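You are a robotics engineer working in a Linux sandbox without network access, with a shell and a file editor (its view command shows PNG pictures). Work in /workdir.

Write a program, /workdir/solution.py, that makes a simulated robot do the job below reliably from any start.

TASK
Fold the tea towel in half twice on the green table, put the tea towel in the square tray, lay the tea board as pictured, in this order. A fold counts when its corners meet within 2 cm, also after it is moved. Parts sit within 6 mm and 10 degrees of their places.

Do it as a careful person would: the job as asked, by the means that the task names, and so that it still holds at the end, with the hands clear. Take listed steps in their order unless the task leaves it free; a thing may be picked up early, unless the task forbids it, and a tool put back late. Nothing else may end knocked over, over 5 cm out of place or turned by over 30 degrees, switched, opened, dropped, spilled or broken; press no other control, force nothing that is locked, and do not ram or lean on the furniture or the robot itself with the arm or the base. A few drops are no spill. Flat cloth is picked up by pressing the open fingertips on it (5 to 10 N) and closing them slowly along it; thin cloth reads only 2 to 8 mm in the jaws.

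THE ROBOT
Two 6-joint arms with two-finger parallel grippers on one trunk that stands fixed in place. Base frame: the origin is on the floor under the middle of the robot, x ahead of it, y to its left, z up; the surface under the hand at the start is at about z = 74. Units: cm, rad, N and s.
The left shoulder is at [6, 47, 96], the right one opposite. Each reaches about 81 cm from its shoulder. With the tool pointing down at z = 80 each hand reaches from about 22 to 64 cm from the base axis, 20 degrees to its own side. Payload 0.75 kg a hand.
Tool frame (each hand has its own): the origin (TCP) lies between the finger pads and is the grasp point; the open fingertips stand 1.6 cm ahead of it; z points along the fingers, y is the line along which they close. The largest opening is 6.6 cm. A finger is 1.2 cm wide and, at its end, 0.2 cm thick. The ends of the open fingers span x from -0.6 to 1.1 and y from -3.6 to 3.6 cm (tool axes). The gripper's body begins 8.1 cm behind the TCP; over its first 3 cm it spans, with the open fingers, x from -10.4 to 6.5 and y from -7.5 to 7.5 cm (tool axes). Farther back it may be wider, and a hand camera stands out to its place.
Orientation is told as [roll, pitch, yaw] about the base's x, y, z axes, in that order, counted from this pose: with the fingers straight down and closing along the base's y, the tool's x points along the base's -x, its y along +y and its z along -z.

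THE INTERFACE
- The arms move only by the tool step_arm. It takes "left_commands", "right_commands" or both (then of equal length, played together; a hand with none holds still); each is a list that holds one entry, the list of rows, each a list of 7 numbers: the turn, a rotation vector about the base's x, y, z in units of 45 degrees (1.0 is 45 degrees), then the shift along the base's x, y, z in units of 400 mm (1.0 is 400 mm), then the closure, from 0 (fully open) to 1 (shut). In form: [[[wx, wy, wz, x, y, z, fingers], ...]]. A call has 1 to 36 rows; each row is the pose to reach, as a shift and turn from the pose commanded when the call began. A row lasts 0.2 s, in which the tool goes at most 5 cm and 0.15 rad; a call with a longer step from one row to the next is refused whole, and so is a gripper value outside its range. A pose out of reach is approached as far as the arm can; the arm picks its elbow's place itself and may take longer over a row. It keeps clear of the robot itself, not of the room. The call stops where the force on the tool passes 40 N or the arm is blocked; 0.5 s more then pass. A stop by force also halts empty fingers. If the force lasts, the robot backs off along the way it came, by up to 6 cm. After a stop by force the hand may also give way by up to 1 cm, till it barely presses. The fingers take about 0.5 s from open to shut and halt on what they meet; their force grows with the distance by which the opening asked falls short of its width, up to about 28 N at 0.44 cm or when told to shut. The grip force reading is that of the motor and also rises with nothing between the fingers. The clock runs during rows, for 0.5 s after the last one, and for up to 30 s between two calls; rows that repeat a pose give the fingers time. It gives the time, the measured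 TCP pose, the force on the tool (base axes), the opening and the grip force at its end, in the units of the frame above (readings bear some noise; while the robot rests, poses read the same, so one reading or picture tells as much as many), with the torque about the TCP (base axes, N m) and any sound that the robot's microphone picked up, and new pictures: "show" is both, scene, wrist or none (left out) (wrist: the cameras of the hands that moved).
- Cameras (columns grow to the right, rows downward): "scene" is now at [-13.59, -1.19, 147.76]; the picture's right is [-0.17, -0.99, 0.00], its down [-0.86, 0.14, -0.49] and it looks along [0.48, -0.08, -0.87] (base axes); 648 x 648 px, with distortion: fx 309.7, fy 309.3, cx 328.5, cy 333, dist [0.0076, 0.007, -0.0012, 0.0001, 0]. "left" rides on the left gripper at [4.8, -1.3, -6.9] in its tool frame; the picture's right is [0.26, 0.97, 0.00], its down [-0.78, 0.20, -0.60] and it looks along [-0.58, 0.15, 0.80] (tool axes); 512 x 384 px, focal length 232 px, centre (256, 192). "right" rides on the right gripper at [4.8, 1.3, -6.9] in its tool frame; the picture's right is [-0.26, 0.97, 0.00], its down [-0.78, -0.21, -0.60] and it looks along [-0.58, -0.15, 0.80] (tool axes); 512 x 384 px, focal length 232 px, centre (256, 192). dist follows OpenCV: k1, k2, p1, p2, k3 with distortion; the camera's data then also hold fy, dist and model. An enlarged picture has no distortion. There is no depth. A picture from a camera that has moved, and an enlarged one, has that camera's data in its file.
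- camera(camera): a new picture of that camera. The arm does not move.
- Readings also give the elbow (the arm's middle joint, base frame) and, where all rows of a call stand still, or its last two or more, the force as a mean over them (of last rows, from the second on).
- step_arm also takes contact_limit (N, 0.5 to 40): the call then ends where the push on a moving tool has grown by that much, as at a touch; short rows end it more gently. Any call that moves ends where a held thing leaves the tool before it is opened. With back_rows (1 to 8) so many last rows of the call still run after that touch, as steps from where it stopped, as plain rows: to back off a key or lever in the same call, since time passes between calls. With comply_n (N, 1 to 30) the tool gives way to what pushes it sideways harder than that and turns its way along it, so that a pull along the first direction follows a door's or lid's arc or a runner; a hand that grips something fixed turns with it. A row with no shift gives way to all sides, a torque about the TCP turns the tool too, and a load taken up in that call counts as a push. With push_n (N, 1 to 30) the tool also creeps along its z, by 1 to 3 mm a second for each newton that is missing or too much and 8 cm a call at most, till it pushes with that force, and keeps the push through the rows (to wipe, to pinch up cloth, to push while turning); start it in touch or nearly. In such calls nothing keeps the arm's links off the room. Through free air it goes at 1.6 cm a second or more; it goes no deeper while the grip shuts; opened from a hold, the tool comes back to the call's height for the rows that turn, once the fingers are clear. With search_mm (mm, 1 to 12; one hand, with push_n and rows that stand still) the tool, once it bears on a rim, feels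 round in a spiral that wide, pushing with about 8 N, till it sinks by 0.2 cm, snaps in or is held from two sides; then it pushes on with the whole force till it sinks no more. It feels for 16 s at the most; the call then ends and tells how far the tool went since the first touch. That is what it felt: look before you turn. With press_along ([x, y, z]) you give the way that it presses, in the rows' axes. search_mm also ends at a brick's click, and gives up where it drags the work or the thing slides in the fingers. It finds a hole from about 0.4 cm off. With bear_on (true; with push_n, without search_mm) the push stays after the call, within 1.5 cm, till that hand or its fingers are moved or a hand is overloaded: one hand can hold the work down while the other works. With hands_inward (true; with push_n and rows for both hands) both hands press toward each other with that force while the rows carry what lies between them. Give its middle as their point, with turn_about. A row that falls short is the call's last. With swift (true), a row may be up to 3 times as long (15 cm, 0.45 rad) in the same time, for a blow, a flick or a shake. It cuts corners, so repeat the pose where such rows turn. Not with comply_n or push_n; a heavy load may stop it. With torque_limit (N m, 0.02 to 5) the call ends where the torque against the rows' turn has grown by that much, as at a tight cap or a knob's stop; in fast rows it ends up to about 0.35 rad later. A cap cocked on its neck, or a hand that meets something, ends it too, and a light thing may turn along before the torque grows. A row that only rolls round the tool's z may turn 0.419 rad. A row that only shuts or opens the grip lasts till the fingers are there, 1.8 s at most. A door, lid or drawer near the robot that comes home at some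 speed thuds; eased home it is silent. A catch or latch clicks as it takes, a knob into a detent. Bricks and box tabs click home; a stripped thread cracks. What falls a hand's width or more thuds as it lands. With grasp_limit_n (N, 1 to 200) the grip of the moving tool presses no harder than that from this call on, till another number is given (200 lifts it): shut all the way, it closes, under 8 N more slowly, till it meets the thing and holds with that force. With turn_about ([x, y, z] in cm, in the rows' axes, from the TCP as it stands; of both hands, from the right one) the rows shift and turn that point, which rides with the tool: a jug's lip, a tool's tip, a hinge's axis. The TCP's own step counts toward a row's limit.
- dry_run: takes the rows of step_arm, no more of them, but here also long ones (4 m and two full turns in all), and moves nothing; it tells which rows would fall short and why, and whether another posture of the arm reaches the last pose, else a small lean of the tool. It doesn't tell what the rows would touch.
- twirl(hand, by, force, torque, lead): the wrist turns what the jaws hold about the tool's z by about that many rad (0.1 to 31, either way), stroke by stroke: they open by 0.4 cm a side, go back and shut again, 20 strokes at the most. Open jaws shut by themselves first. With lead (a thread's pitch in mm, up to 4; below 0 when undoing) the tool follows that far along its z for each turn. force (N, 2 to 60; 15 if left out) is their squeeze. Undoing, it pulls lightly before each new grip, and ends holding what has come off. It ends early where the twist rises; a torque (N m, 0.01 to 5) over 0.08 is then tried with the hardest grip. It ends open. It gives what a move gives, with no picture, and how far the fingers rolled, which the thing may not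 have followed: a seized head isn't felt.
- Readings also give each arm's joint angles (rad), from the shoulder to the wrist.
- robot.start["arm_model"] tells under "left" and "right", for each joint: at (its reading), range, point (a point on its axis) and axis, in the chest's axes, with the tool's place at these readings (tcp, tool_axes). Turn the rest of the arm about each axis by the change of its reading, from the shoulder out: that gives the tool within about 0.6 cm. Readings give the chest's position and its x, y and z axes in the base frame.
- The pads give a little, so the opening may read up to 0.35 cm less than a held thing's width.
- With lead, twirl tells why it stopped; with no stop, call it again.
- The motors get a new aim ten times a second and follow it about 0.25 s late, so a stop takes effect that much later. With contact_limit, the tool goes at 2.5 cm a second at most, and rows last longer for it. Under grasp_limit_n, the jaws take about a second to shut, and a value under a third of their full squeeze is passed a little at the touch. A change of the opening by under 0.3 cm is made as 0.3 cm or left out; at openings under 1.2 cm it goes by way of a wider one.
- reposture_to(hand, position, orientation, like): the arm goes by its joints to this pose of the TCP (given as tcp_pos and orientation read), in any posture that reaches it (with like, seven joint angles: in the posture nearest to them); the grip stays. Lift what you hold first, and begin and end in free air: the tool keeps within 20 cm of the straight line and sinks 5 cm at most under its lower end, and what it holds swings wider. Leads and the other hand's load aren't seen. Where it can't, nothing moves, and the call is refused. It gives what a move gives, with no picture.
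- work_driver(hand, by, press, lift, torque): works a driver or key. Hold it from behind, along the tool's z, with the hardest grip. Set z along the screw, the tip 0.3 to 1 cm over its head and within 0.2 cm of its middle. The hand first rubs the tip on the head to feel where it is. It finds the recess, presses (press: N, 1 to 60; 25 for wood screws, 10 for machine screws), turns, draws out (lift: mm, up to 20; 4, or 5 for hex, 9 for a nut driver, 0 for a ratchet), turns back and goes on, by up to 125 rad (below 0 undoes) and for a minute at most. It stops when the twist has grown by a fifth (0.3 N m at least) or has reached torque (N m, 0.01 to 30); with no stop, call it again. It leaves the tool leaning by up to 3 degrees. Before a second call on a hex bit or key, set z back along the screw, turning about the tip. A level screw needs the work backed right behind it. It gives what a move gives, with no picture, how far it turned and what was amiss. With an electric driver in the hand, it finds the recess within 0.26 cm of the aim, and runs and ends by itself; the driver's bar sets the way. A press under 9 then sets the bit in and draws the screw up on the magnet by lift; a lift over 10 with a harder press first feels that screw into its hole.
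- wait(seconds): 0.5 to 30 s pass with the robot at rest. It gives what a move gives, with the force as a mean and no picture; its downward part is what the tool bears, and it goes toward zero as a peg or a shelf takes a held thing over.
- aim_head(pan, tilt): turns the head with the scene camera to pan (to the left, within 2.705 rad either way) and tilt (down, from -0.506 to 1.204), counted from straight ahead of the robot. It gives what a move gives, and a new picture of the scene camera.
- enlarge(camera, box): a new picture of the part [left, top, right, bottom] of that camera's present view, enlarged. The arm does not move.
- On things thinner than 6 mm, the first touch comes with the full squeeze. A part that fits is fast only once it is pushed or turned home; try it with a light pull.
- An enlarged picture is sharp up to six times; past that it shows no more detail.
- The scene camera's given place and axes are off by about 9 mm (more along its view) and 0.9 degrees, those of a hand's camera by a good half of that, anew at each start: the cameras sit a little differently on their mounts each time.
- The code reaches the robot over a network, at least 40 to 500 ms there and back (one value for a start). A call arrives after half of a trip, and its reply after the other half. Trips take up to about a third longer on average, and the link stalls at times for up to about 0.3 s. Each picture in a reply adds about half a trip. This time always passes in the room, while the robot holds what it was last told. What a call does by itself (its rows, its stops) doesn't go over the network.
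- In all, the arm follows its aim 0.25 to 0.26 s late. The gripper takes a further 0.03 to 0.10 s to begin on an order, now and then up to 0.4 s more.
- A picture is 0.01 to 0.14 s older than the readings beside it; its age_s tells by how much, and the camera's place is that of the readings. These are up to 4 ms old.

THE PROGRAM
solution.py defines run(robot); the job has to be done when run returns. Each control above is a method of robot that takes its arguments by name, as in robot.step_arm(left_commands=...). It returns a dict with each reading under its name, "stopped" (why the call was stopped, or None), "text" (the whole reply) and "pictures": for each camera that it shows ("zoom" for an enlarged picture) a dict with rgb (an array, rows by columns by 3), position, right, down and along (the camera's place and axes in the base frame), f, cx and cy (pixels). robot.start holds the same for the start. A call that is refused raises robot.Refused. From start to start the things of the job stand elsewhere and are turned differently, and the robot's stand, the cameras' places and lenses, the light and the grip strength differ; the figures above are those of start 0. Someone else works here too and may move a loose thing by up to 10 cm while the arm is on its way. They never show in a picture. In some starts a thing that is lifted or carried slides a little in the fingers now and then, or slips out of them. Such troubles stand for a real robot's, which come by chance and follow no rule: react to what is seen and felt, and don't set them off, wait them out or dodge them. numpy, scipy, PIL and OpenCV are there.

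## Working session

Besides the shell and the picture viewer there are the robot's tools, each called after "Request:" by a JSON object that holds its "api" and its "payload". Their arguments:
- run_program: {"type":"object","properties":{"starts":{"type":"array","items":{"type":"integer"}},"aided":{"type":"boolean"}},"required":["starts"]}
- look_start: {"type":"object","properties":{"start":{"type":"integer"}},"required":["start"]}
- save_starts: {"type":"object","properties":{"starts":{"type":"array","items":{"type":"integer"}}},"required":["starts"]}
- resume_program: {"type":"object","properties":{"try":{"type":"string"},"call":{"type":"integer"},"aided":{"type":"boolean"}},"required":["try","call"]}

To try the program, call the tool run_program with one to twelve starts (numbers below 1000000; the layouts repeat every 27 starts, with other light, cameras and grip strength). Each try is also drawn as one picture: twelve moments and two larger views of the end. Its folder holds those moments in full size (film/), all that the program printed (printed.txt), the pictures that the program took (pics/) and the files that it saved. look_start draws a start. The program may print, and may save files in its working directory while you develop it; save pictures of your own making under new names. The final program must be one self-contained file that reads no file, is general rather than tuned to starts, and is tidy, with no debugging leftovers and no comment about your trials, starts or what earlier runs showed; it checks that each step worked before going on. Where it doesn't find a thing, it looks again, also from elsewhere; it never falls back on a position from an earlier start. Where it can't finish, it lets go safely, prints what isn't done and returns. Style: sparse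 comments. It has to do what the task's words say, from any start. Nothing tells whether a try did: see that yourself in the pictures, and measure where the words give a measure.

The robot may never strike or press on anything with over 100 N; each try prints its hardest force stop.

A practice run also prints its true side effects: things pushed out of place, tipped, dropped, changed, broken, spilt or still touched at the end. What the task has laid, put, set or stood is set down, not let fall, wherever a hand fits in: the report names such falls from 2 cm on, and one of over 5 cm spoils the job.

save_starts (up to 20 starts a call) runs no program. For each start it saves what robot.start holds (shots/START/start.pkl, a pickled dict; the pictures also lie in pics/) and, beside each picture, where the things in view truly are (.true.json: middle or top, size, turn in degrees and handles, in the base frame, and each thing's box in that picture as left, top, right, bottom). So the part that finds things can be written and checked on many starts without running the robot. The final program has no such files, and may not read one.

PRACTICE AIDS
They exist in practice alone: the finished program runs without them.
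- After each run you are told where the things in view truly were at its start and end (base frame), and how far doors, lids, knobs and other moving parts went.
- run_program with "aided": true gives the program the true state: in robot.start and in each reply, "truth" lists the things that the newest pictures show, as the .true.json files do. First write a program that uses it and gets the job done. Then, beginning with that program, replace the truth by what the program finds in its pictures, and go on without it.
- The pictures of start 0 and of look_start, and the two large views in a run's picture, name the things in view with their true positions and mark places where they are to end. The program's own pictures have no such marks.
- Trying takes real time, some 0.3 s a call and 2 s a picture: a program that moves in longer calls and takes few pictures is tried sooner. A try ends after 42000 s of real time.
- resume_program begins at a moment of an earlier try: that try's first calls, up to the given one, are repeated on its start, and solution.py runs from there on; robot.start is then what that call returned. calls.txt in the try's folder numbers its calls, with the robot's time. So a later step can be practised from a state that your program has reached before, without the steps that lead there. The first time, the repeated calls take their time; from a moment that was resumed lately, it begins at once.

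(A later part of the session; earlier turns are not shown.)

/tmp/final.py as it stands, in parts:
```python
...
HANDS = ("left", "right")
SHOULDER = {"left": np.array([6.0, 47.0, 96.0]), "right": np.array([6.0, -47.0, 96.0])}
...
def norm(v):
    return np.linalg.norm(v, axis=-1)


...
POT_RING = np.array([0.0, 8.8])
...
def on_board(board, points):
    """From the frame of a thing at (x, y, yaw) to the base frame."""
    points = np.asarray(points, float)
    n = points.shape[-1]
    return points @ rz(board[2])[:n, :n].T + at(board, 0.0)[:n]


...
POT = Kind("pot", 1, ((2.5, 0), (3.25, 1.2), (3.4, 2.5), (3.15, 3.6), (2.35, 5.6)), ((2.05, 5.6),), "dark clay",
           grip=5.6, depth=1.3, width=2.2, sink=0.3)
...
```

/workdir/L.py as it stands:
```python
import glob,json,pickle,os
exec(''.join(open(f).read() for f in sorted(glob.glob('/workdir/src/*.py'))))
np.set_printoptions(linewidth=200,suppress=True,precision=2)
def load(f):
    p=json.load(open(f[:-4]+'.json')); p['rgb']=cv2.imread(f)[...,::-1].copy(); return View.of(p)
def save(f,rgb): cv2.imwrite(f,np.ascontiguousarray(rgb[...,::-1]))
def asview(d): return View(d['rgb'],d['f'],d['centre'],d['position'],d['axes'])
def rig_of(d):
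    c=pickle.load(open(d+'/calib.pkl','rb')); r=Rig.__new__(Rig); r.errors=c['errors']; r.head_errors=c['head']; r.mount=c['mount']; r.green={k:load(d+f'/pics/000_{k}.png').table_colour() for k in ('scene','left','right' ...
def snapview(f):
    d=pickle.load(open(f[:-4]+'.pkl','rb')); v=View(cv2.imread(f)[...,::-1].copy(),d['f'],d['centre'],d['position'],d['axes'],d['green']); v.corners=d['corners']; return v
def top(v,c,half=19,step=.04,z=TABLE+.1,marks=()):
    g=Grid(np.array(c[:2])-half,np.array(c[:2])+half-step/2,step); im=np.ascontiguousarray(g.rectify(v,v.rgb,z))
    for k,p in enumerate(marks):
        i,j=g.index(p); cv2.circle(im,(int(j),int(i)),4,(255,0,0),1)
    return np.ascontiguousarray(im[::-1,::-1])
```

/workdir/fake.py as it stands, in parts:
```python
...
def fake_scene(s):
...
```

```bash
cd /workdir && sed -n '7,165p' runs/078_start49/log.txt | grep -v -E "travel|STATE|area" | cut -c1-215
```

```text
scene [ 44.47 -48.19   4.72] [67.1  16.93  1.41] [('pot', array([ 67.68, -50.32]), np.float64(1.0)), ('cup stand', array([46.84, 18.92]), np.float64(0.99)), ('cup stand', array([29.32, 27.52]), np.float64(0.97)), ('
gauge [-0.67 -0.31]
zone [ 44.  -10.4]
   #26 observe cup exp [32.48 -5.56 74.  ] seen-exp [-0.04 -0.08  0.  ] true-exp [0.19 0.07 0.  ] tilt 0 proof 0.85 open 6.6
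#24-31 t=49.5 rt=144 take cup[32.48 -5.56 74.  ]y0.00p0.93 <left c0.5 l10 300>310> -> True
#32-36 t=56.7 rt=168 set_down left cup[30.  16.4 74. ]y0.00p0.00 . [ 0.76 -0.    3.79] -> True
   #38 observe cup exp [30.  16.4 74. ] seen-exp [ 0.24 -0.28  0.  ] true-exp [ 0.57 -0.09  0.  ] tilt 0 proof 0.78 open 6.6
#24-38 t=60.0 rt=177 carry cup[32.48 -5.56 74.  ]y0.00p0.93 cup[30.  16.4 74. ]y0.00p0.00 <left c0.5 l10 300>310> -> True
#24-38 t=60.0 rt=177 set_aside cup[32.48 -5.56 74.  ]y0.00p0.93 . -> True
   #44 observe cup exp [45.4  -0.76 74.  ] seen-exp [-0.12 -0.04  0.  ] true-exp [ 0.17 -0.03  0.  ] tilt 0 proof 0.76 open 6.6
#42-49 t=74.0 rt=229 take cup[45.4  -0.76 74.  ]y0.00p0.92 <left c1.1 l20 310>330> -> True
#50-53 t=80.8 rt=269 set_down left cup[52.  25.2 74. ]y0.00p0.00 . [1.2  0.   3.67] -> True
   #55 observe cup exp [52.  25.2 74. ] seen-exp [0.24 0.   0.  ] true-exp [0.77 0.01 0.  ] tilt 0 proof 0.91 open 6.6
#42-55 t=84.1 rt=277 carry cup[45.4  -0.76 74.  ]y0.00p0.92 cup[52.  25.2 74. ]y0.00p0.00 <left c1.1 l20 310>330> -> True
#42-55 t=84.1 rt=277 set_aside cup[45.4  -0.76 74.  ]y0.00p0.92 . -> True
#60 t=86.8 rt=293 SNAP [[48.1, -5.7, 1.2], [55.1, -18.9, 0.1], [66.2, -24.6, 0.1], [65.9, -6.6, 0.1]] top 79.8
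#61-68 t=107.0 rt=413 fetch  -> True
#73 t=108.0 rt=427 SNAP [[38.0, 1.4, 0.1], [41.0, -8.5, 0.1], [53.4, -15.0, 0.3], [49.6, 6.0, 0.1]] top 79.3
#74-74 t=111.0 rt=430 lies_flat  1.00 -> False
#74-74 t=111.0 rt=430 lies_flat  1.35 -> False
   plan 24.7 (1, np.False_)
#79 t=122.4 pinch True [('left', array([48.76,  0.47]), 301, 22, 'tip-aim', array([ 0.25, -0.16,  0.16]), 0.12), ('right', array([ 49.93, -13.77]), 83, 36, 'tip-aim', array([-0.2 , -0.24,  0.55]), 0.19)]
#81-84 t=131.3 rt=570 stretch  -> 17.31
#85-89 t=148.6 rt=739 unpinch [3. 0.] -> None
#94 t=149.6 rt=752 SNAP [[32.5, 4.2, 0.1], [32.5, -24.1, 0.1], [57.0, -25.6, 0.1], [57.7, 2.5, 0.1]] top 76.8
#95-95 t=152.8 rt=755 lies_flat  1.10 -> False
   slide [('left', array([33.94,  2.43]), np.float64(0.38), array([-3.04,  0.21])), ('right', array([55.9 ,  0.91]), np.float64(0.63), array([ 3.04, -0.21]))]
#95-102 t=168.6 rt=810 smooth  {} -> True
#107 t=169.6 rt=823 SNAP [[30.5, 4.2, 0.1], [32.0, -24.2, 0.1], [56.9, -25.1, 0.1], [58.5, 3.2, 0.1]] top 76.6
#108-108 t=172.6 rt=825 lies_flat  1.10 -> False
   slide [('left', array([56.53,  1.73]), np.float64(0.63), array([0.13, 2.78])), ('right', array([ 55.33, -23.25]), np.float64(0.0), array([-0.13, -2.78]))]
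#108-115 t=186.9 rt=880 smooth  {frozenset({0, 3}): np.float64(3.4986064219053468)} -> True
#120 t=188.0 rt=892 SNAP [[31.4, 4.1, 0.1], [31.3, -24.2, 0.1], [57.0, -26.7, 0.1], [59.6, 1.6, 0.1]] top 76.6
#121-121 t=191.0 rt=895 lies_flat  1.10 -> False
   slide [('left', array([57.66,  0.08]), np.float64(0.73), array([0.19, 2.17])), ('right', array([ 55.51, -24.8 ]), np.float64(0.0), array([-0.19, -2.17]))]
#121-128 t=204.8 rt=953 smooth  {frozenset({0, 3}): np.float64(3.4986064219053468), frozense -> True
#133 t=205.8 rt=966 SNAP [[31.4, 4.1, 0.1], [31.1, -24.2, 0.1], [58.8, -25.6, 0.1], [59.3, 2.7, 0.1]] top 74.9
#134-134 t=208.8 rt=970 lies_flat  1.10 -> True
#134-134 t=208.8 rt=970 lies_flat  1.45 -> True
>>> flat after 5 t 208.8
   before [27.7, 27.9, 28.3, 28.3, 39.0, 40.4]
   halving right 6.6173669680365235 (array([41.7, -6.4]), 'right', 0.15, 0.2)
#139 t=231.9 pinch True [('left', array([46.05,  1.29]), -90, 22, 'tip-aim', array([-0.34,  0.17,  0.17]), 0.22), ('right', array([ 45.52, -22.98]), -90, 0, 'tip-aim', array([-0.36, -0.12,  0.22]), 0.22)]
#134-145 t=251.4 rt=1329 fold_once  -> None
LAYERS [3, 0, 1, 2]
#150 t=252.4 rt=1341 SNAP [[26.9, -1.2, 0.1], [55.5, -0.3, 0.2], [56.8, 0.1, 0.1], [28.2, 0.4, 0.2]] top 76.6
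   @ stage 0 A(26.9,-1.2,z0.1) T(28.2,0.4,z0.2) U(56.8,0.1,z0.1) B(55.5,-0.3,z0.2) [-0.4 14.3  0.4 16.1] 1.4 1.7 ev 0.13 corners [[26.6, 0.9], [27.8, -12.9], [56.3, -13.7], [56.9, 0.9]]
>>> fold1 stage 0 2.1 T-A [1.3 1.6] U-B [1.3 0.4]
>>> enough
   #158 observe cup stand exp [38.   14.48 74.  ] seen-exp [-0.04 -0.08  0.  ] true-exp [0.27 0.03 0.  ] tilt 0 proof 0.94 open 6.6
#156-162 t=268.8 rt=1383 take cup stand[38.   14.48 74.  ]y0.00p0.95 <right c4.8 l38 90>60> -> True
   #165 in_hand cup stand exp [ 41.2  -48.    78.09] seen-exp [0.12 0.16 0.  ] true-exp [ 0.17  0.11 -0.09] tilt 0  open 5.52
#164-168 t=281.0 rt=1441 set_down right cup stand[ 41.47 -48.2   75.6 ]y0.00p0.00 . [0.69 0.   1.88] -> True
   #170 observe cup stand exp [ 41.47 -48.2   75.6 ] seen-exp [-1.2  -0.72  0.  ] true-exp [-1.3  -0.78  0.  ] tilt 0 proof 0.69 open 6.6
#156-170 t=288.4 rt=1490 carry cup stand[38.   14.48 74.  ]y0.00p0.95 cup stand[ 41.47 -48.2   75.6 ]y0.00p0.00 <right c4.8 l38 90>60> -> True
   #172 observe cup stand exp [ 40.27 -48.92  75.6 ] seen-exp [-0.08 -0.08  0.  ] true-exp [-0.1  -0.06  0.  ] tilt 0 proof 0.90 open 6.6
#170-176 t=296.9 rt=1516 take cup stand[ 40.27 -48.92  75.6 ]y0.00p0.69 <right c0.0 l0 0>20> -> True
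#177-180 t=303.0 rt=1537 set_down right cup stand[ 40.4 -31.2  74. ]y0.00p0.00 . [-0.1   0.    1.98] -> True
   #182 observe cup stand exp [ 40.4 -31.2  74. ] seen-exp [0.24 0.12 0.  ] true-exp [0.27 0.11 0.  ] tilt 0 proof 0.97 open 6.6
#170-182 t=305.2 rt=1544 carry cup stand[ 40.27 -48.92  75.6 ]y0.00p0.69 cup stand[ 40.4 -31.2  74. ]y0.00p0.00 <right c0.0 l0 0>20> -> True
#170-182 t=305.2 rt=1544 set_aside cup stand[ 40.27 -48.92  75.6 ]y0.00p0.69 . -> True
   #188 observe cup stand exp [ 40.68 -31.08  74.  ] seen-exp [-0.04 -0.04  0.  ] true-exp [-0.01 -0.01  0.  ] tilt 0 proof 0.99 open 6.6
#186-193 t=318.1 rt=1582 take cup stand[ 40.68 -31.08  74.  ]y0.00p0.93 <right c0.0 l0 20>0> -> True
   #195 in_hand cup stand exp [ 39.67 -49.01  77.95] seen-exp [0.2  0.08 0.  ] true-exp [0.1  0.13 0.05] tilt 0  open 5.61
#194-199 t=325.1 rt=1608 set_down right cup stand[ 39.97 -49.15  75.6 ]y0.00p0.00 . [ 0.11 -0.    1.97] -> True
   #201 observe cup stand exp [ 39.97 -49.15  75.6 ] seen-exp [-0.08  0.    0.  ] true-exp [-0.1   0.06  0.  ] tilt 0 proof 0.81 open 6.6
#186-201 t=328.1 rt=1618 carry cup stand[ 40.68 -31.08  74.  ]y0.00p0.93 cup stand[ 39.97 -49.15  75.6 ]y0.00p0.00 <right c0.0 l0 20>0> -> True
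   #207 observe cup stand exp [46.84 18.92 74.  ] seen-exp [-0.12 -0.16  0.  ] true-exp [ 0.23 -0.01  0.  ] tilt 0 proof 0.99 open 6.39
#205-212 t=340.9 rt=1659 take cup stand[46.84 18.92 74.  ]y0.00p0.99 <left c0.1 l0 0>300> -> True
#213-216 t=348.1 rt=1687 set_down left cup stand[29.6  5.6 74. ]y0.00p0.00 . [-0.09 -0.    2.01] -> True
   #218 observe cup stand exp [29.6  5.6 74. ] seen-exp [ 0.   -0.04  0.  ] true-exp [0.27 0.11 0.  ] tilt 0 proof 0.97 open 6.57
#205-218 t=350.3 rt=1696 carry cup stand[46.84 18.92 74.  ]y0.00p0.99 cup stand[29.6  5.6 74. ]y0.00p0.00 <left c0.1 l0 0>300> -> True
   #221 observe cup stand exp [29.6   5.56 74.  ] seen-exp [0.04 0.12 0.  ] true-exp [0.27 0.15 0.  ] tilt 0 proof 0.97 open 6.6
#218-225 t=362.7 rt=1728 take cup stand[29.6   5.56 74.  ]y0.00p0.97 <right c0.6 l0 70>320> -> True
   #227 in_hand cup stand exp [ 32.46 -53.78  78.14] seen-exp [0.04 0.12 0.  ] true-exp [ 0.01  0.19 -0.14] tilt 1  open 5.61
#226-230 t=372.9 rt=1768 set_down right cup stand[ 33.05 -54.06  75.6 ]y0.00p0.00 . [ 0.03 -0.    2.08] -> True
   #232 observe cup stand exp [ 33.05 -54.06  75.6 ] seen-exp [-0.04  0.04  0.  ] true-exp [-0.08  0.07  0.  ] tilt 0 proof 0.81 open 6.6
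#218-232 t=376.2 rt=1778 carry cup stand[29.6   5.56 74.  ]y0.00p0.97 cup stand[ 33.05 -54.06  75.6 ]y0.00p0.00 <right c0.6 l0 70>320> -> True
   #238 observe cup stand exp [29.32 27.52 74.  ] seen-exp [-0.04 -0.16  0.  ] true-exp [ 0.35 -0.01  0.  ] tilt 0 proof 0.97 open 6.57
#236-242 t=387.2 rt=1811 take cup stand[29.32 27.52 74.  ]y0.00p0.98 <left c0.0 l0 310>300> -> True
#243-246 t=393.8 rt=1836 set_down left cup stand[29.6  5.6 74. ]y0.00p0.00 . [0.14 0.   2.11] -> True
   #248 observe cup stand exp [29.6  5.6 74. ] seen-exp [ 0.16 -0.28  0.  ] true-exp [ 0.47 -0.09  0.  ] tilt 0 proof 0.92 open 6.57
#236-248 t=397.1 rt=1846 carry cup stand[29.32 27.52 74.  ]y0.00p0.98 cup stand[29.6  5.6 74. ]y0.00p0.00 <left c0.0 l0 310>300> -> True
   #251 observe cup stand exp [29.76  5.32 74.  ] seen-exp [0.04 0.12 0.  ] true-exp [0.31 0.19 0.  ] tilt 0 proof 0.94 open 6.6
#248-255 t=409.7 rt=1893 take cup stand[29.76  5.32 74.  ]y0.00p0.92 <right c0.6 l0 70>30> -> True
   #257 in_hand cup stand exp [ 32.82 -44.15  78.34] seen-exp [0.04 0.04 0.  ] true-exp [ 0.06  0.06 -0.14] tilt 0  open 5.58
#256-264 t=422.6 rt=1963 set_down right cup stand[ 32.9  -44.46  75.6 ]y0.00p0.00 . [-0.22  0.    1.88] -> True
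   #266 observe cup stand exp [ 32.9  -44.46  75.6 ] seen-exp [0.   0.04 0.  ] true-exp [-0.03  0.07  0.  ] tilt 0 proof 0.70 open 6.57
#248-266 t=425.9 rt=1977 carry cup stand[29.76  5.32 74.  ]y0.00p0.92 cup stand[ 32.9  -44.46  75.6 ]y0.00p0.00 <right c0.6 l0 70>30> -> True
   #272 observe cup exp [30.24 16.24 74.  ] seen-exp [ 0.   -0.08  0.  ] true-exp [0.33 0.07 0.  ] tilt 0 proof 0.79 open 6.57
#270-277 t=440.1 rt=2002 take cup[30.24 16.24 74.  ]y0.00p0.89 <right c2.3 l30 70>50> -> True
   #279 in_hand cup exp [ 39.47 -48.86  79.41] seen-exp [-0.08 -0.04  0.  ] true-exp [ 0.11  0.08 -0.11] tilt 1  open 5.05
#278-283 t=451.6 rt=2029 set_down right cup[ 39.89 -49.15  76.4 ]y0.00p0.00 . [ 1.91 -0.    3.24] -> True
   #285 observe cup exp [ 39.89 -49.15  76.4 ] seen-exp None true-exp [ 0.38  0.26 -0.3 ] tilt 8  open 6.6
#270-285 t=454.1 rt=2035 carry cup[30.24 16.24 74.  ]y0.00p0.89 cup[ 39.89 -49.15  76.4 ]y0.00p0.00 <right c2.3 l30 70>50> -> False
   #291 observe cup exp [ 40.55 -49.71  75.6 ] seen-exp None true-exp [-0.28  0.83  0.5 ] tilt 8  open 6.6
#289-291 t=460.9 rt=2050 take cup[ 40.55 -49.71  75.6 ]y0.00p0.79 <right c0.0 l0 0>0> -> False
#289-291 t=460.9 rt=2050 carry cup[ 40.55 -49.71  75.6 ]y0.00p0.79 cup[ 39.89 -49.15  76.4 ]y0.00p0.00 <right c0.0 l0 0>0> -> False
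   #297 observe cup exp [ 40.55 -49.71  75.6 ] seen-exp None true-exp [-0.28  0.83  0.5 ] tilt 8  open 6.6
#295-297 t=466.7 rt=2063 take cup[ 40.55 -49.71  75.6 ]y0.00p0.78 <right c0.0 l0 0>0> -> False
#295-297 t=466.7 rt=2063 carry cup[ 40.55 -49.71  75.6 ]y0.00p0.78 cup[ 39.89 -49.15  76.4 ]y0.00p0.00 <right c0.0 l0 0>0> -> False
   #303 observe cup exp [ 40.55 -49.71  75.6 ] seen-exp None true-exp [-0.28  0.83  0.5 ] tilt 8  open 6.6
#301-303 t=472.7 rt=2076 take cup[ 40.55 -49.71  75.6 ]y0.00p0.81 <right c0.0 l0 0>0> -> False
#301-303 t=472.7 rt=2076 carry cup[ 40.55 -49.71  75.6 ]y0.00p0.81 cup[ 39.89 -49.15  76.4 ]y0.00p0.00 <right c0.0 l0 0>0> -> False
   #309 observe cup exp [ 40.55 -49.71  75.6 ] seen-exp None true-exp [-0.28  0.83  0.5 ] tilt 8  open 6.6
#307-309 t=478.4 rt=2088 take cup[ 40.55 -49.71  75.6 ]y0.00p0.81 <right c0.0 l0 0>0> -> False
#307-309 t=478.4 rt=2088 carry cup[ 40.55 -49.71  75.6 ]y0.00p0.81 cup[ 39.89 -49.15  76.4 ]y0.00p0.00 <right c0.0 l0 0>0> -> False
   #315 observe cup exp [ 40.55 -49.71  75.6 ] seen-exp None true-exp [-0.28  0.83  0.5 ] tilt 8  open 6.6
#313-315 t=484.2 rt=2101 take cup[ 40.55 -49.71  75.6 ]y0.00p0.81 <right c0.0 l0 0>0> -> False
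#313-315 t=484.2 rt=2101 carry cup[ 40.55 -49.71  75.6 ]y0.00p0.81 cup[ 39.89 -49.15  76.4 ]y0.00p0.00 <right c0.0 l0 0>0> -> False
   #321 observe cup exp [ 40.55 -49.71  75.6 ] seen-exp None true-exp [-0.28  0.83  0.5 ] tilt 8  open 6.6
#319-321 t=490.0 rt=2114 take cup[ 40.55 -49.71  75.6 ]y0.00p0.81 <right c0.0 l0 0>0> -> False
#319-321 t=490.0 rt=2114 carry cup[ 40.55 -49.71  75.6 ]y0.00p0.81 cup[ 39.89 -49.15  76.4 ]y0.00p0.00 <right c0.0 l0 0>0> -> False
   #327 observe cup exp [ 40.55 -49.71  75.6 ] seen-exp None true-exp [-0.28  0.83  0.5 ] tilt 8  open 6.6
#325-327 t=495.7 rt=2127 take cup[ 40.55 -49.71  75.6 ]y0.00p0.80 <right c0.0 l0 0>0> -> False
#325-327 t=495.7 rt=2127 carry cup[ 40.55 -49.71  75.6 ]y0.00p0.80 cup[ 39.89 -49.15  76.4 ]y0.00p0.00 <right c0.0 l0 0>0> -> False
   #333 observe cup exp [ 40.55 -49.71  75.6 ] seen-exp None true-exp [-0.28  0.83  0.5 ] tilt 8  open 6.6
#331-333 t=501.4 rt=2140 take cup[ 40.55 -49.71  75.6 ]y0.00p0.80 <right c0.0 l0 0>0> -> False
#331-333 t=501.4 rt=2140 carry cup[ 40.55 -49.71  75.6 ]y0.00p0.80 cup[ 39.89 -49.15  76.4 ]y0.00p0.00 <right c0.0 l0 0>0> -> False
   #339 observe cup exp [ 40.55 -49.71  75.6 ] seen-exp None true-exp [-0.28  0.83  0.5 ] tilt 8  open 6.6
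#337-339 t=507.4 rt=2154 take cup[ 40.55 -49.71  75.6 ]y0.00p0.83 <right c0.0 l0 0>0> -> False
#337-339 t=507.4 rt=2154 carry cup[ 40.55 -49.71  75.6 ]y0.00p0.83 cup[ 39.89 -49.15  76.4 ]y0.00p0.00 <right c0.0 l0 0>0> -> False
   #345 observe cup exp [ 40.55 -49.67  75.6 ] seen-exp None true-exp [-0.28  0.79  0.5 ] tilt 8  open 6.6
#343-345 t=513.2 rt=2168 take cup[ 40.55 -49.67  75.6 ]y0.00p0.77 <right c0.0 l0 0>0> -> False
#343-345 t=513.2 rt=2168 carry cup[ 40.55 -49.67  75.6 ]y0.00p0.77 cup[ 39.89 -49.15  76.4 ]y0.00p0.00 <right c0.0 l0 0>0> -> False
   #351 observe cup exp [ 40.55 -49.71  75.6 ] seen-exp None true-exp [-0.28  0.83  0.5 ] tilt 8  open 6.6
#349-351 t=519.0 rt=2182 take cup[ 40.55 -49.71  75.6 ]y0.00p0.80 <right c0.0 l0 0>0> -> False
#349-351 t=519.0 rt=2182 carry cup[ 40.55 -49.71  75.6 ]y0.00p0.80 cup[ 39.89 -49.15  76.4 ]y0.00p0.00 <right c0.0 l0 0>0> -> False
   #357 observe cup exp [ 40.55 -49.71  75.6 ] seen-exp None true-exp [-0.28  0.83  0.5 ] tilt 8  open 6.6
#355-357 t=524.7 rt=2195 take cup[ 40.55 -49.71  75.6 ]y0.00p0.76 <right c0.0 l0 0>0> -> False
#355-357 t=524.7 rt=2195 carry cup[ 40.55 -49.71  75.6 ]y0.00p0.76 cup[ 39.89 -49.15  76.4 ]y0.00p0.00 <right c0.0 l0 0>0> -> False
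   #363 observe cup exp [ 40.55 -49.71  75.6 ] seen-exp None true-exp [-0.28  0.83  0.5 ] tilt 8  open 6.6
#361-363 t=530.6 rt=2209 take cup[ 40.55 -49.71  75.6 ]y0.00p0.80 <right c0.0 l0 0>0> -> False
#361-363 t=530.6 rt=2209 carry cup[ 40.55 -49.71  75.6 ]y0.00p0.80 cup[ 39.89 -49.15  76.4 ]y0.00p0.00 <right c0.0 l0 0>0> -> False
   #369 observe cup exp [ 40.55 -49.71  75.6 ] seen-exp None true-exp [-0.28  0.83  0.5 ] tilt 8  open 6.6
```

View /workdir/runs/078_start49/film.png

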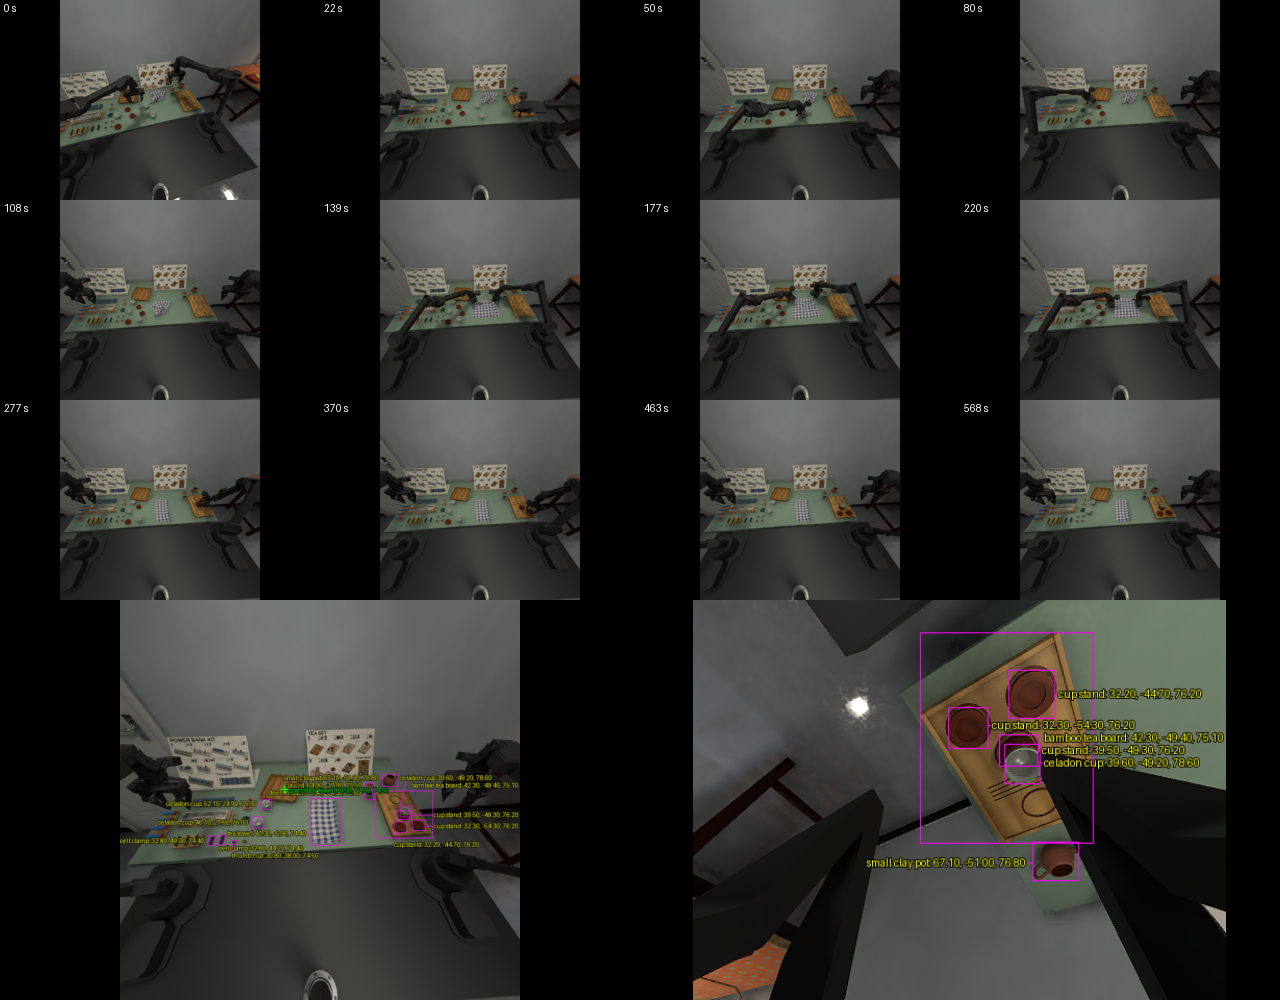

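```bash
cd /workdir && for s in 66 46 47; do echo == $s; grep -n -E " pot|inspect|infuser\[ 5[34]|stopped" runs/078_start$s/log.txt | grep -v -E "travel|^7:|make_way" | cut -c1-230 | head -16; done; echo == 31;  grep -n -E " pot|inspect|stopped" runs/078_start31/log.txt | grep -v -E "^7:|make_way" | sed -E 's/\(\(\[.*\)\) ->/ ->/' | cut -c1-200 | head -44
```

```text
== 66
80:#165-171 t=301.2 rt=1520 take infuser[ 53.08 -21.56  74.  ]y0.00p0.95 <right c0.0 l0 30>50> -> True
84:#165-177 t=311.1 rt=1558 carry infuser[ 53.08 -21.56  74.  ]y0.00p0.95 infuser[ 30.  -21.6  74. ]y0.00p0.00 <right c0.0 l0 30>50> -> True
85:#165-177 t=311.1 rt=1558 set_aside infuser[ 53.08 -21.56  74.  ]y0.00p0.95 . -> True
145:   [call 260 stopped] stopped in row 8 (left hand): the held thing left the tool; the commanded pose is now the 
213:   #425 observe pot exp [ 77.6  -43.04  74.  ] seen-exp [-0.04  0.    0.  ] true-exp [-0.2  -0.33  0.  ] tilt 0 proof 0.97 open 0.58
214:#423-431 t=684.8 rt=2532 take pot[ 77.6  -43.04  74.  ]y3.72p1.00 <right c4.7 l45 160>160> -> False
215:#423-431 t=684.8 rt=2532 carry pot[ 77.6  -43.04  74.  ]y3.72p1.00 pot[ 53.9  -38.28  75.6 ]y4.67p0.00 <right c4.7 l45 160>160> -> False
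216:   #437 observe pot exp [ 77.6  -42.96  74.  ] seen-exp [-0.04  0.04  0.  ] true-exp [-0.2  -0.31  0.  ] tilt 0 proof 0.92 open 0.6
217:#435-442 t=705.4 rt=2581 take pot[ 77.6  -42.96  74.  ]y3.70p1.00 <right c4.9 l38 150>150> -> True
219:   #444 in_hand pot exp [ 53.58 -38.66  77.04] seen-exp [-0.32 -0.24  0.  ] true-exp [-0.17 -0.11 -0.54] tilt 3  open 2.87
220:#443-449 t=715.0 rt=2610 set_down right pot[ 53.9  -38.28  75.6 ]y4.67p0.00 . [4.04 0.   5.03] -> True
221:   #451 observe pot exp [ 53.9  -38.28  75.6 ] seen-exp [0.24 0.32 0.  ] true-exp [ 0.21  0.2  -0.3 ] tilt 4 proof 0.72 open 0.58
222:#435-453 t=721.7 rt=2628 carry pot[ 77.6  -42.96  74.  ]y3.70p1.00 pot[ 53.9  -38.28  75.6 ]y4.67p0.00 <right c4.9 l38 150>150> -> True
228:#465-478 t=750.5 rt=2709 set_down right infuser[ 54.14 -37.96  77.8 ]y0.00p0.00 . [0.41 0.   4.25] -> True
230:#457-480 t=753.8 rt=2720 carry infuser[ 29.84 -21.6   74.  ]y0.00p0.83 infuser[ 54.14 -37.96  77.8 ]y0.00p0.00 <right c0.0 l0 50>10> -> True
232:#480-487 t=764.8 rt=2752 take infuser[ 53.82 -38.12  77.8 ]y0.00p0.62 <right c0.0 l0 10>30> -> False
== 46
48:   [call 111 stopped] stopped in row 5 (right hand): the held thing left the tool; the commanded pose is now the
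292:   #634 observe pot exp [ 79.88 -44.68  74.  ] seen-exp [-0.04  0.04  0.  ] true-exp [-0.02  0.08  0.  ] tilt 0 proof 0.75 open 0.51
293:#632-641 t=951.9 rt=3917 take pot[ 79.88 -44.68  74.  ]y4.71p1.00 <right c5.6 l50 90>90> -> False
294:#632-641 t=951.9 rt=3917 carry pot[ 79.88 -44.68  74.  ]y4.71p1.00 pot[ 55.2 -25.6  74. ]y10.30p0.00 <right c5.6 l50 90>90> -> False
295:   #647 observe pot exp [ 79.8  -44.56  74.  ] seen-exp [0.2 0.  0. ] true-exp [-0.04  0.06  0.  ] tilt 0 proof 1.00 open 0.7
296:#645-654 t=971.5 rt=3993 take pot[ 79.8  -44.56  74.  ]y4.75p1.00 <right c5.7 l55 80>80> -> False
297:#645-654 t=971.5 rt=3993 carry pot[ 79.8  -44.56  74.  ]y4.75p1.00 pot[ 55.2 -25.6  74. ]y10.33p0.00 <right c5.7 l55 80>80> -> False
298:   #660 observe pot exp [ 80.36 -44.48  74.  ] seen-exp [ 0.32 -0.04  0.  ] true-exp [0.   0.08 0.  ] tilt 0 proof 1.00 open 0.7
299:#658-666 t=990.4 rt=4050 take pot[ 80.36 -44.48  74.  ]y4.69p1.00 <right c7.5 l55 90>90> -> False
300:#658-666 t=990.4 rt=4050 carry pot[ 80.36 -44.48  74.  ]y4.69p1.00 pot[ 55.2 -25.6  74. ]y6.44p0.00 <right c7.5 l55 90>90> -> False
301:   #672 observe pot exp [ 80.2  -44.44  74.  ] seen-exp [0.04 0.04 0.  ] true-exp [-0.04  0.04  0.  ] tilt 0 proof 0.99 open 0.59
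302:#670-678 t=1009.0 rt=4107 take pot[ 80.2  -44.44  74.  ]y4.66p1.00 <right c6.7 l60 110>110> -> False
303:#670-678 t=1009.0 rt=4107 carry pot[ 80.2  -44.44  74.  ]y4.66p1.00 pot[ 55.2 -25.6  74. ]y6.06p0.00 <right c6.7 l60 110>110> -> False
416:>>> trouble a pot could not be put in its place
423:FINAL small clay pot [-0.3 26.2] off 26.20 [74.0, 79.6] tilt 0 yaw 2.0
== 47
229:   #472 observe pot exp [ 77.88 -39.76  74.  ] seen-exp [0.   0.08 0.  ] true-exp [ 0.24 -0.02  0.  ] tilt 0 proof 1.00 open 0.76
230:#470-478 t=861.7 rt=3479 take pot[ 77.88 -39.76  74.  ]y6.04p1.00 <right c4.8 l45 20>20> -> False
231:#470-478 t=861.7 rt=3479 carry pot[ 77.88 -39.76  74.  ]y6.04p1.00 pot[ 57.92 -38.58  75.6 ]y4.71p0.00 <right c4.8 l45 20>20> -> False
232:   #484 observe pot exp [ 77.92 -39.8   74.  ] seen-exp [0.16 0.04 0.  ] true-exp [0.2  0.02 0.  ] tilt 0 proof 0.90 open 1.06
233:#482-490 t=883.7 rt=3552 take pot[ 77.92 -39.8   74.  ]y6.02p1.00 <right c4.9 l50 30>30> -> False
234:#482-490 t=883.7 rt=3552 carry pot[ 77.92 -39.8   74.  ]y6.02p1.00 pot[ 57.92 -38.58  75.6 ]y4.71p0.00 <right c4.9 l50 30>30> -> False
235:   #496 observe pot exp [ 78.36 -39.76  74.  ] seen-exp [0.28 0.2  0.  ] true-exp [ 0.16 -0.02  0.  ] tilt 0 proof 0.96 open 0.53
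236:#494-502 t=905.5 rt=3631 take pot[ 78.36 -39.76  74.  ]y6.06p1.00 <right c5.8 l55 40>40> -> False
237:#494-502 t=905.5 rt=3631 carry pot[ 78.36 -39.76  74.  ]y6.06p1.00 pot[ 53.2 -20.8  74. ]y7.45p0.00 <right c5.8 l55 40>40> -> False
238:   #508 observe pot exp [ 78.76 -39.6   74.  ] seen-exp [0.08 0.04 0.  ] true-exp [0.26 0.02 0.  ] tilt 0 proof 1.00 open 0.86
239:#506-514 t=926.7 rt=3695 take pot[ 78.76 -39.6   74.  ]y6.14p1.00 <right c6.6 l50 20>20> -> False
240:#506-514 t=926.7 rt=3695 carry pot[ 78.76 -39.6   74.  ]y6.14p1.00 pot[ 57.92 -38.58  75.6 ]y4.71p0.00 <right c6.6 l50 20>20> -> False
241:   #520 observe pot exp [ 79.04 -39.6   74.  ] seen-exp [-0.04  0.04  0.  ] true-exp [0.18 0.02 0.  ] tilt 0 proof 0.93 open 0.56
242:#518-525 t=949.1 rt=3763 take pot[ 79.04 -39.6   74.  ]y0.00p1.00 <right c7.0 l45 10>10> -> True
244:#518-527 t=958.9 rt=3788 carry pot[ 79.04 -39.6   74.  ]y0.00p1.00 pot[ 53.2 -20.8  74. ]y5.24p0.00 <right c7.0 l45 10>10> -> False
245:   #533 observe pot exp [ 79.4 -41.2  74. ] seen-exp [0.12 0.08 0.  ] true-exp [0.22 0.02 0.  ] tilt 0 proof 1.00 open 0.59
== 31
329:   #736 observe pot exp [ 72.4  -31.32  74.  ] seen-exp [-0.04  0.04  0.  ] true-exp [-0.17  0.2   0.  ] tilt 0 proof 0.92 open 0.68
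330:#734-741 t=1231.5 rt=4266 take pot[ 72.4  -31.32  74.  ]y2.41p1.00 <right c3.6 l38 240>240> -> True
331:#741-742 t=1237.3 rt=4283 travel right pot  -> False
332:#734-743 t=1240.1 rt=4290 carry pot[ 72.4  -31.32  74.  ]y2.41p1.00 pot[ 31.93 -20.61  75.6 ]y1.60p0.00 <right c3.6 l38 240>240> -> False
333:   #749 observe pot exp [ 69.08 -36.36  74.  ] seen-exp [-0.12  0.04  0.  ] true-exp [-0.15  0.24  0.  ] tilt 0 proof 0.90 open 0.56
334:#747-753 t=1260.1 rt=4365 take pot[ 69.08 -36.36  74.  ]y1.95p1.00 <right c2.2 l20 260>260> -> True
335:#753-754 t=1265.3 rt=4391 travel right pot  -> True
336:   #755 in_hand pot exp [ 31.76 -21.    77.54] seen-exp [-0.68  0.2   0.  ] true-exp [-0.23  0.38 -0.64] tilt 2  open 2.82
337:   [call 759 stopped] stopped in row 1 (right hand): the force on the tool passed its limit at 42 N (the reading
338:   #761 in_hand pot exp [ 32.06 -20.19  78.62] seen-exp [-0.16 -0.08  0.  ] true-exp [ 0.36 -0.04 -0.62] tilt 2  open 3.04
339:   #767 in_hand pot exp [ 31.53 -21.15  76.56] seen-exp [0.12 0.16 0.  ] true-exp [ 0.6   0.13 -0.86] tilt 3  open 3.07
340:#754-772 t=1283.6 rt=4488 set_down right pot[ 31.93 -20.61  75.6 ]y1.60p0.00 . [ 2.09 -0.    5.78] -> False
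341:   [call 773 stopped] stopped in row 2 (right hand): the force on the tool passed its limit at 42 N (the reading
342:   #775 observe pot exp [ 31.93 -20.61  75.6 ] seen-exp [0.6  0.12 0.  ] true-exp [ 0.8   0.19 -0.2 ] tilt 4 proof 0.89 open 0.68
343:#747-777 t=1290.8 rt=4512 carry pot[ 69.08 -36.36  74.  ]y1.95p1.00 pot[ 31.93 -20.61  75.6 ]y1.60p0.00 <right c2.2 l20 260>260> -> True
344:   #779 observe pot exp [ 32.53 -20.49  75.6 ] seen-exp [ 0.12 -0.48  0.  ] true-exp [ 0.2   0.07 -0.2 ] tilt 4 proof 0.74 open 0.62
345:#777-784 t=1308.4 rt=4568 take pot[ 32.53 -20.49  75.6 ]y1.57p0.89 <left c4.9 l45 200>200> -> True
346:#784-785 t=1316.3 rt=4599 travel left pot  -> True
347:#785-800 t=1332.9 rt=4657 set_down left pot[64.4 37.2 74. ]y1.57p0.00 . [4.63 0.   4.42] -> False
348:   [call 801 stopped] stopped in row 1 (left hand): the force on the tool changed by as much as was asked; the c
349:   #803 observe pot exp [64.4 37.2 74. ] seen-exp [ 0.68 -1.2   0.  ] true-exp [ 0.73 -1.42  0.  ] tilt 0 proof 0.79 open 0.59
350:#777-805 t=1341.1 rt=4680 carry pot[ 32.53 -20.49  75.6 ]y1.57p0.89 pot[64.4 37.2 74. ]y1.57p0.00 <left c4.9 l45 200>200> -> True
351:#777-805 t=1341.1 rt=4680 set_aside pot[ 32.53 -20.49  75.6 ]y1.57p0.89 . -> True
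352:   #811 observe pot exp [65.32 35.52 74.  ] seen-exp [-0.2   0.04  0.  ] true-exp [-0.19  0.26  0.  ] tilt 0 proof 0.90 open 0.62
353:#809-815 t=1358.3 rt=4731 take pot[65.32 35.52 74.  ]y1.48p1.00 <left c1.3 l10 260>260> -> True
354:#815-816 t=1360.8 rt=4738 travel left pot  -> True
355:#816-819 t=1364.2 rt=4749 set_down left pot[64.4 37.2 74. ]y1.83p0.00 . [ 1.15 -0.    5.92] -> True
356:   #821 observe pot exp [64.4 37.2 74. ] seen-exp [0.24 0.   0.  ] true-exp [0.23 0.28 0.  ] tilt 0 proof 1.00 open 0.56
357:#809-823 t=1370.3 rt=4765 carry pot[65.32 35.52 74.  ]y1.48p1.00 pot[64.4 37.2 74. ]y1.83p0.00 <left c1.3 l10 260>260> -> True
358:   #825 observe pot exp [64.64 37.2  74.  ] seen-exp [0.   0.12 0.  ] true-exp [-0.01  0.28  0.  ] tilt 0 proof 1.00 open 0.59
359:#823-830 t=1385.7 rt=4812 take pot[64.64 37.2  74.  ]y1.83p1.00 <left c4.9 l50 190>190> -> True
360:#830-831 t=1393.3 rt=4842 travel left pot  -> False
361:#823-832 t=1396.1 rt=4851 carry pot[64.64 37.2  74.  ]y1.83p1.00 pot[ 31.93 -20.61  75.6 ]y1.60p0.00 <left c4.9 l50 190>190> -> False
362:   #838 observe pot exp [64.96 37.04 74.  ] seen-exp [-0.2   0.16  0.  ] true-exp [-0.23  0.24  0.  ] tilt 0 proof 1.00 open 0.5
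363:#836-843 t=1417.2 rt=4943 take pot[64.96 37.04 74.  ]y1.73p1.00 <left c6.2 l45 200>200> -> True
364:#843-844 t=1424.7 rt=4973 travel left pot  -> False
365:#836-845 t=1427.7 rt=4981 carry pot[64.96 37.04 74.  ]y1.73p1.00 pot[ 31.93 -20.61  75.6 ]y1.60p0.00 <left c6.2 l45 200>200> -> False
366:   #851 observe pot exp [62.12 30.96 74.  ] seen-exp [-0.12  0.04  0.  ] true-exp [-0.19  0.22  0.  ] tilt 0 proof 0.97 open 0.68
367:#849-857 t=1451.3 rt=5052 take pot[62.12 30.96 74.  ]y1.50p1.00 <left c5.9 l55 180>180> -> True
368:#857-858 t=1458.2 rt=5071 travel left pot  -> False
369:#849-859 t=1461.0 rt=5078 carry pot[62.12 30.96 74.  ]y1.50p1.00 pot[ 31.93 -20.61  75.6 ]y1.60p0.00 <left c5.9 l55 180>180> -> False
370:   #865 observe pot exp [61.76 30.44 74.  ] seen-exp [-0.12  0.    0.  ] true-exp [-0.03  0.24  0.  ] tilt 0 proof 0.90 open 0.59
371:#863-870 t=1481.6 rt=5140 take pot[61.76 30.44 74.  ]y1.33p1.00 <left c1.3 l10 250>250> -> True
372:#870-871 t=1484.0 rt=5148 travel left pot  -> True
```

```bash
cd /workdir && sed -n '630,668p' runs/078_start46/calls.txt | cut -c1-260; ls runs/078_start46/pics | wc -l; ls runs/078_start46/pics | tail -5; cat potp.py | head -30; cat b 2>/dev/null
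```

```text
630 932.7 s enlarge
631 932.9 s enlarge
632 933.0 s enlarge
633 937.8 s step_arm
634 937.8 s enlarge
635 938.9 s step_arm
636 940.0 s step_arm
637 941.2 s step_arm
638 942.2 s step_arm
639 943.0 s step_arm
640 949.2 s step_arm
641 951.9 s step_arm
642 955.8 s step_arm
643 955.9 s enlarge
644 956.0 s enlarge
645 956.3 s enlarge
646 961.6 s step_arm
647 961.7 s enlarge
648 962.8 s step_arm
649 963.8 s step_arm
650 965.0 s step_arm
651 966.0 s step_arm
652 966.8 s step_arm
653 968.9 s step_arm
654 971.5 s step_arm
655 975.3 s step_arm
656 975.4 s enlarge
657 975.8 s enlarge
658 976.0 s enlarge
659 981.3 s step_arm
660 981.4 s enlarge
661 982.4 s step_arm
662 983.4 s step_arm
663 984.6 s step_arm
664 985.6 s step_arm
665 987.7 s step_arm
666 990.4 s step_arm
667 994.2 s step_arm
668 994.3 s enlarge
574
954_zoom.png
965_zoom.json
965_zoom.png
967_zoom.json
967_zoom.png
from L import *
ims=[]
for s in (11,17,19):
    rig,c=rig_of(f'runs/008_start{s}'); v=rig.calibrated('scene',asview(c['pano'])); T=c['truth']
    tb=[t for t in T if 'tea board' in t['name']][0]; off=c['board'][:2]-tb['centre'][:2]
    p=[t for t in T if 'pot' in t['name']][0]; yaw=np.radians(p['yaw']); print(p['yaw'])
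    r,h=np.meshgrid(np.arange(-7.5,7.5,.025),np.arange(8,-3,-.025))
    im=sample(v.rgb,v.project(at(p['centre'][:2]+off+r[...,None]*heading(yaw),74+h))); im=np.clip(im*1.8,0,255).astype(np.uint8)
    for k in range(-7,8): im[:,int((k+7.5)*40)]=(255,255,0) if k==0 else (200,200,200)
    for k in range(0,8): im[int((8-k)*40)]=(255,255,0) if k==0 else (200,200,200)
    ims.append(im)
save('pics/a.png',np.hstack(ims))
```

```bash
cd /workdir && cat plans.py | head -20; python3 - <<'E'
from fake import *
for s in range(27):
    S=fake_scene(s); p=[t for t in S.loose if t.kind is POT][0]
    far=sorted(((min(norm((t.foot-SHOULDER[h])[:2]) for h in HANDS),t.kind.name) for t in S.loose if t.kind is not POT))[-1]
    print(s,'pot',p.foot[:2],'yaw %.0f'%np.degrees(p.yaw),'dist %.1f'%norm((p.foot-SHOULDER['right'])[:2]),'board',S.board,'ring',on_board(S.board,POT_RING),'%.0f'%norm(on_board(S.board,POT_RING)-SHOULDER['right'][:2]),'tray',S.tray,'far %.0f'%far[0],far[1])
E
```

```text
from L import *
def things(s): return json.load(open(sorted(glob.glob(f'/workdir/shots/{s}/pics/*scene.true.json'))[0]))['things']
def draw(T,tag):
    S=3.0; W,H=int(130*S),int(80*S); im=np.full((H,W,3),255,np.uint8)
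    px=lambda p:(int((58-p[1])*S),int((94-p[0])*S))
    def rect(c,size,yaw,col,th=1):
        P=on_board([c[0],c[1],np.radians(yaw)],np.array([[1,1],[1,-1],[-1,-1],[-1,1]])*np.array(size[:2])/2)
        cv2.polylines(im,[np.array([px(p) for p in P])],True,col,th)
    for t in T:
        n=t['name']
        if n=='green table': rect(t['top'],t['size'],t['yaw'],(0,160,0))
        elif n=='basket': rect(t['top'],t['size'],t['yaw'],(200,120,0),2)
        elif 'board' in n: rect(t['centre'],t['size'],t['yaw'],(140,90,0),2)
        elif 'towel' in n:
            cv2.polylines(im,[np.array([px(p) for p in t['own_corners']])],True,(0,0,255),1)
        elif 'pot' in n: rect(t['centre'],t['size'],t['yaw'],(200,60,30),2)
        else: cv2.circle(im,px(t['centre']),int(t['size'][0]/2*S),{'cup stand':(130,0,0),'celadon cup':(0,200,120),'steel infuser':(90,90,90),'clay lid':(255,110,60)}.get(n,(0,0,0)),-1)
    for h in HANDS:
        for r in (60,71): cv2.circle(im,px(SHOULDER[h]),int(r*S),(200,200,200),1)
    cv2.putText(im,tag,(4,16),0,.6,(0,0,0),2); cv2.rectangle(im,(0,0),(W-1,H-1),(0,0,0))
0 pot [ 76. -44.] yaw -60 dist 70.1 board [ 44.6  -37.8   -1.48] ring [ 53.37 -37.03] 48 tray [58.9  24.   -1.59] far 65 infuser
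1 pot [ 71.3 -43.5] yaw 16 dist 65.4 board [ 43.8  -43.5   -1.55] ring [ 52.6  -43.35] 47 tray [55.4  16.    1.59] far 68 lid
2 pot [ 68.7 -35.1] yaw -85 dist 63.8 board [ 45.1  -33.5   -1.59] ring [ 53.9  -33.65] 50 tray [55.7  33.   -1.41] far 68 cup
3 pot [ 72.4 -39.3] yaw 57 dist 66.8 board [ 43.8  -33.5   -1.57] ring [ 52.6 -33.5] 49 tray [67.7  32.2  -1.26] far 65 lid
4 pot [ 72.2 -31.2] yaw 138 dist 68.1 board [ 40.7  -20.4    1.61] ring [ 31.91 -20.71] 37 tray [41.5  38.1  -1.48] far 64 lid
5 pot [ 72.7 -46. ] yaw 111 dist 66.7 board [ 42.8  -43.1   -1.61] ring [ 51.59 -43.41] 46 tray [59.4 11.7 -0.1] far 61 infuser
6 pot [ 74.2 -46.7] yaw 153 dist 68.2 board [ 40.   -44.4   -1.57] ring [ 48.8 -44.4] 43 tray [56.4  24.   -1.43] far 67 cup
7 pot [ 74.1 -36.3] yaw -171 dist 68.9 board [ 37.1  -31.2   -0.05] ring [ 37.56 -22.41] 40 tray [52.6  26.5  -1.57] far 63 cup
8 pot [ 65.7 -46.5] yaw 85 dist 59.7 board [ 41.2  -34.1    1.52] ring [ 32.41 -33.64] 30 tray [58.8  22.   -1.52] far 64 infuser
9 pot [ 63.  -43.7] yaw -92 dist 57.1 board [ 41.8  -40.    -1.68] ring [ 50.55 -40.92] 45 tray [60.2  25.4  -1.48] far 68 infuser
10 pot [ 60.8 -44.8] yaw -56 dist 54.8 board [ 39.7  -35.9   -0.02] ring [ 39.85 -27.1 ] 39 tray [58.6  22.9  -1.73] far 69 infuser
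11 pot [ 63.  -47.9] yaw 83 dist 57.0 board [ 41.8  -40.8   -1.57] ring [ 50.6 -40.8] 45 tray [58.   20.2  -0.03] far 55 cup
12 pot [ 77.4 -43.5] yaw -147 dist 71.5 board [ 45.1  -38.1   -1.62] ring [ 53.89 -38.56] 49 tray [60.7  28.7  -1.59] far 61 infuser
13 pot [ 70.6 -42. ] yaw 163 dist 64.8 board [ 42.7  -31.5   -1.38] ring [ 51.34 -29.82] 48 tray [61.5  28.4  -1.36] far 66 lid
14 pot [ 72.6 -35. ] yaw 148 dist 67.7 board [ 43.8  -33.5   -1.57] ring [ 52.6 -33.5] 49 tray [56.6  32.5  -1.54] far 69 infuser
15 pot [ 70.7 -37.6] yaw 138 dist 65.4 board [ 43.8  -33.5   -1.57] ring [ 52.6 -33.5] 49 tray [58.   32.9  -1.71] far 67 infuser
16 pot [ 69.2 -43.9] yaw -40 dist 63.3 board [ 43.8  -43.5   -1.57] ring [ 52.6 -43.5] 47 tray [58.8  18.8  -1.71] far 56 cup
17 pot [ 73.6 -36.6] yaw 90 dist 68.4 board [ 43.8  -33.5   -1.57] ring [ 52.6 -33.5] 49 tray [59.7  20.8   3.07] far 65 infuser
18 pot [ 71.8 -43.8] yaw 179 dist 65.9 board [ 42.   -42.1   -1.68] ring [ 50.75 -43.02] 45 tray [57.6  12.7  -0.21] far 61 cup stand
19 pot [ 79.9 -44.4] yaw -89 dist 73.9 board [ 46.2  -44.4   -1.57] ring [ 55.  -44.4] 49 tray [57.2  22.1  -1.85] far 69 infuser
20 pot [ 77.8 -39.6] yaw -13 dist 72.2 board [ 48.8  -38.5   -1.57] ring [ 57.6 -38.5] 52 tray [63.   20.8  -1.57] far 64 infuser
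21 pot [ 70.4 -36.2] yaw -6 dist 65.3 board [ 42.6  -31.4   -1.55] ring [ 51.4  -31.25] 48 tray [60.7  35.9  -1.68] far 70 lid
22 pot [ 67.1 -50.9] yaw -71 dist 61.2 board [ 43.8  -48.5   -1.57] ring [ 52.6 -48.5] 47 tray [66.1  16.2   2.98] far 60 cup
23 pot [ 78.7 -51.9] yaw -159 dist 72.9 board [ 42.7  -47.6   -1.61] ring [ 51.49 -47.91] 46 tray [58.    5.    0.02] far 63 infuser
24 pot [ 73.8 -55.8] yaw -139 dist 68.4 board [ 44.6  -42.     1.55] ring [ 35.8  -41.85] 30 tray [58.   12.2   0.03] far 63 cup
25 pot [ 76.4 -42.8] yaw 163 dist 70.5 board [ 43.8  -43.5   -1.57] ring [ 52.6 -43.5] 47 tray [55.1  22.9  -1.75] far 61 cup
26 pot [ 69.9 -34.2] yaw -149 dist 65.2 board [ 43.8  -33.5   -1.57] ring [ 52.6 -33.5] 49 tray [61.3  34.8  -1.61] far 72 lid
```

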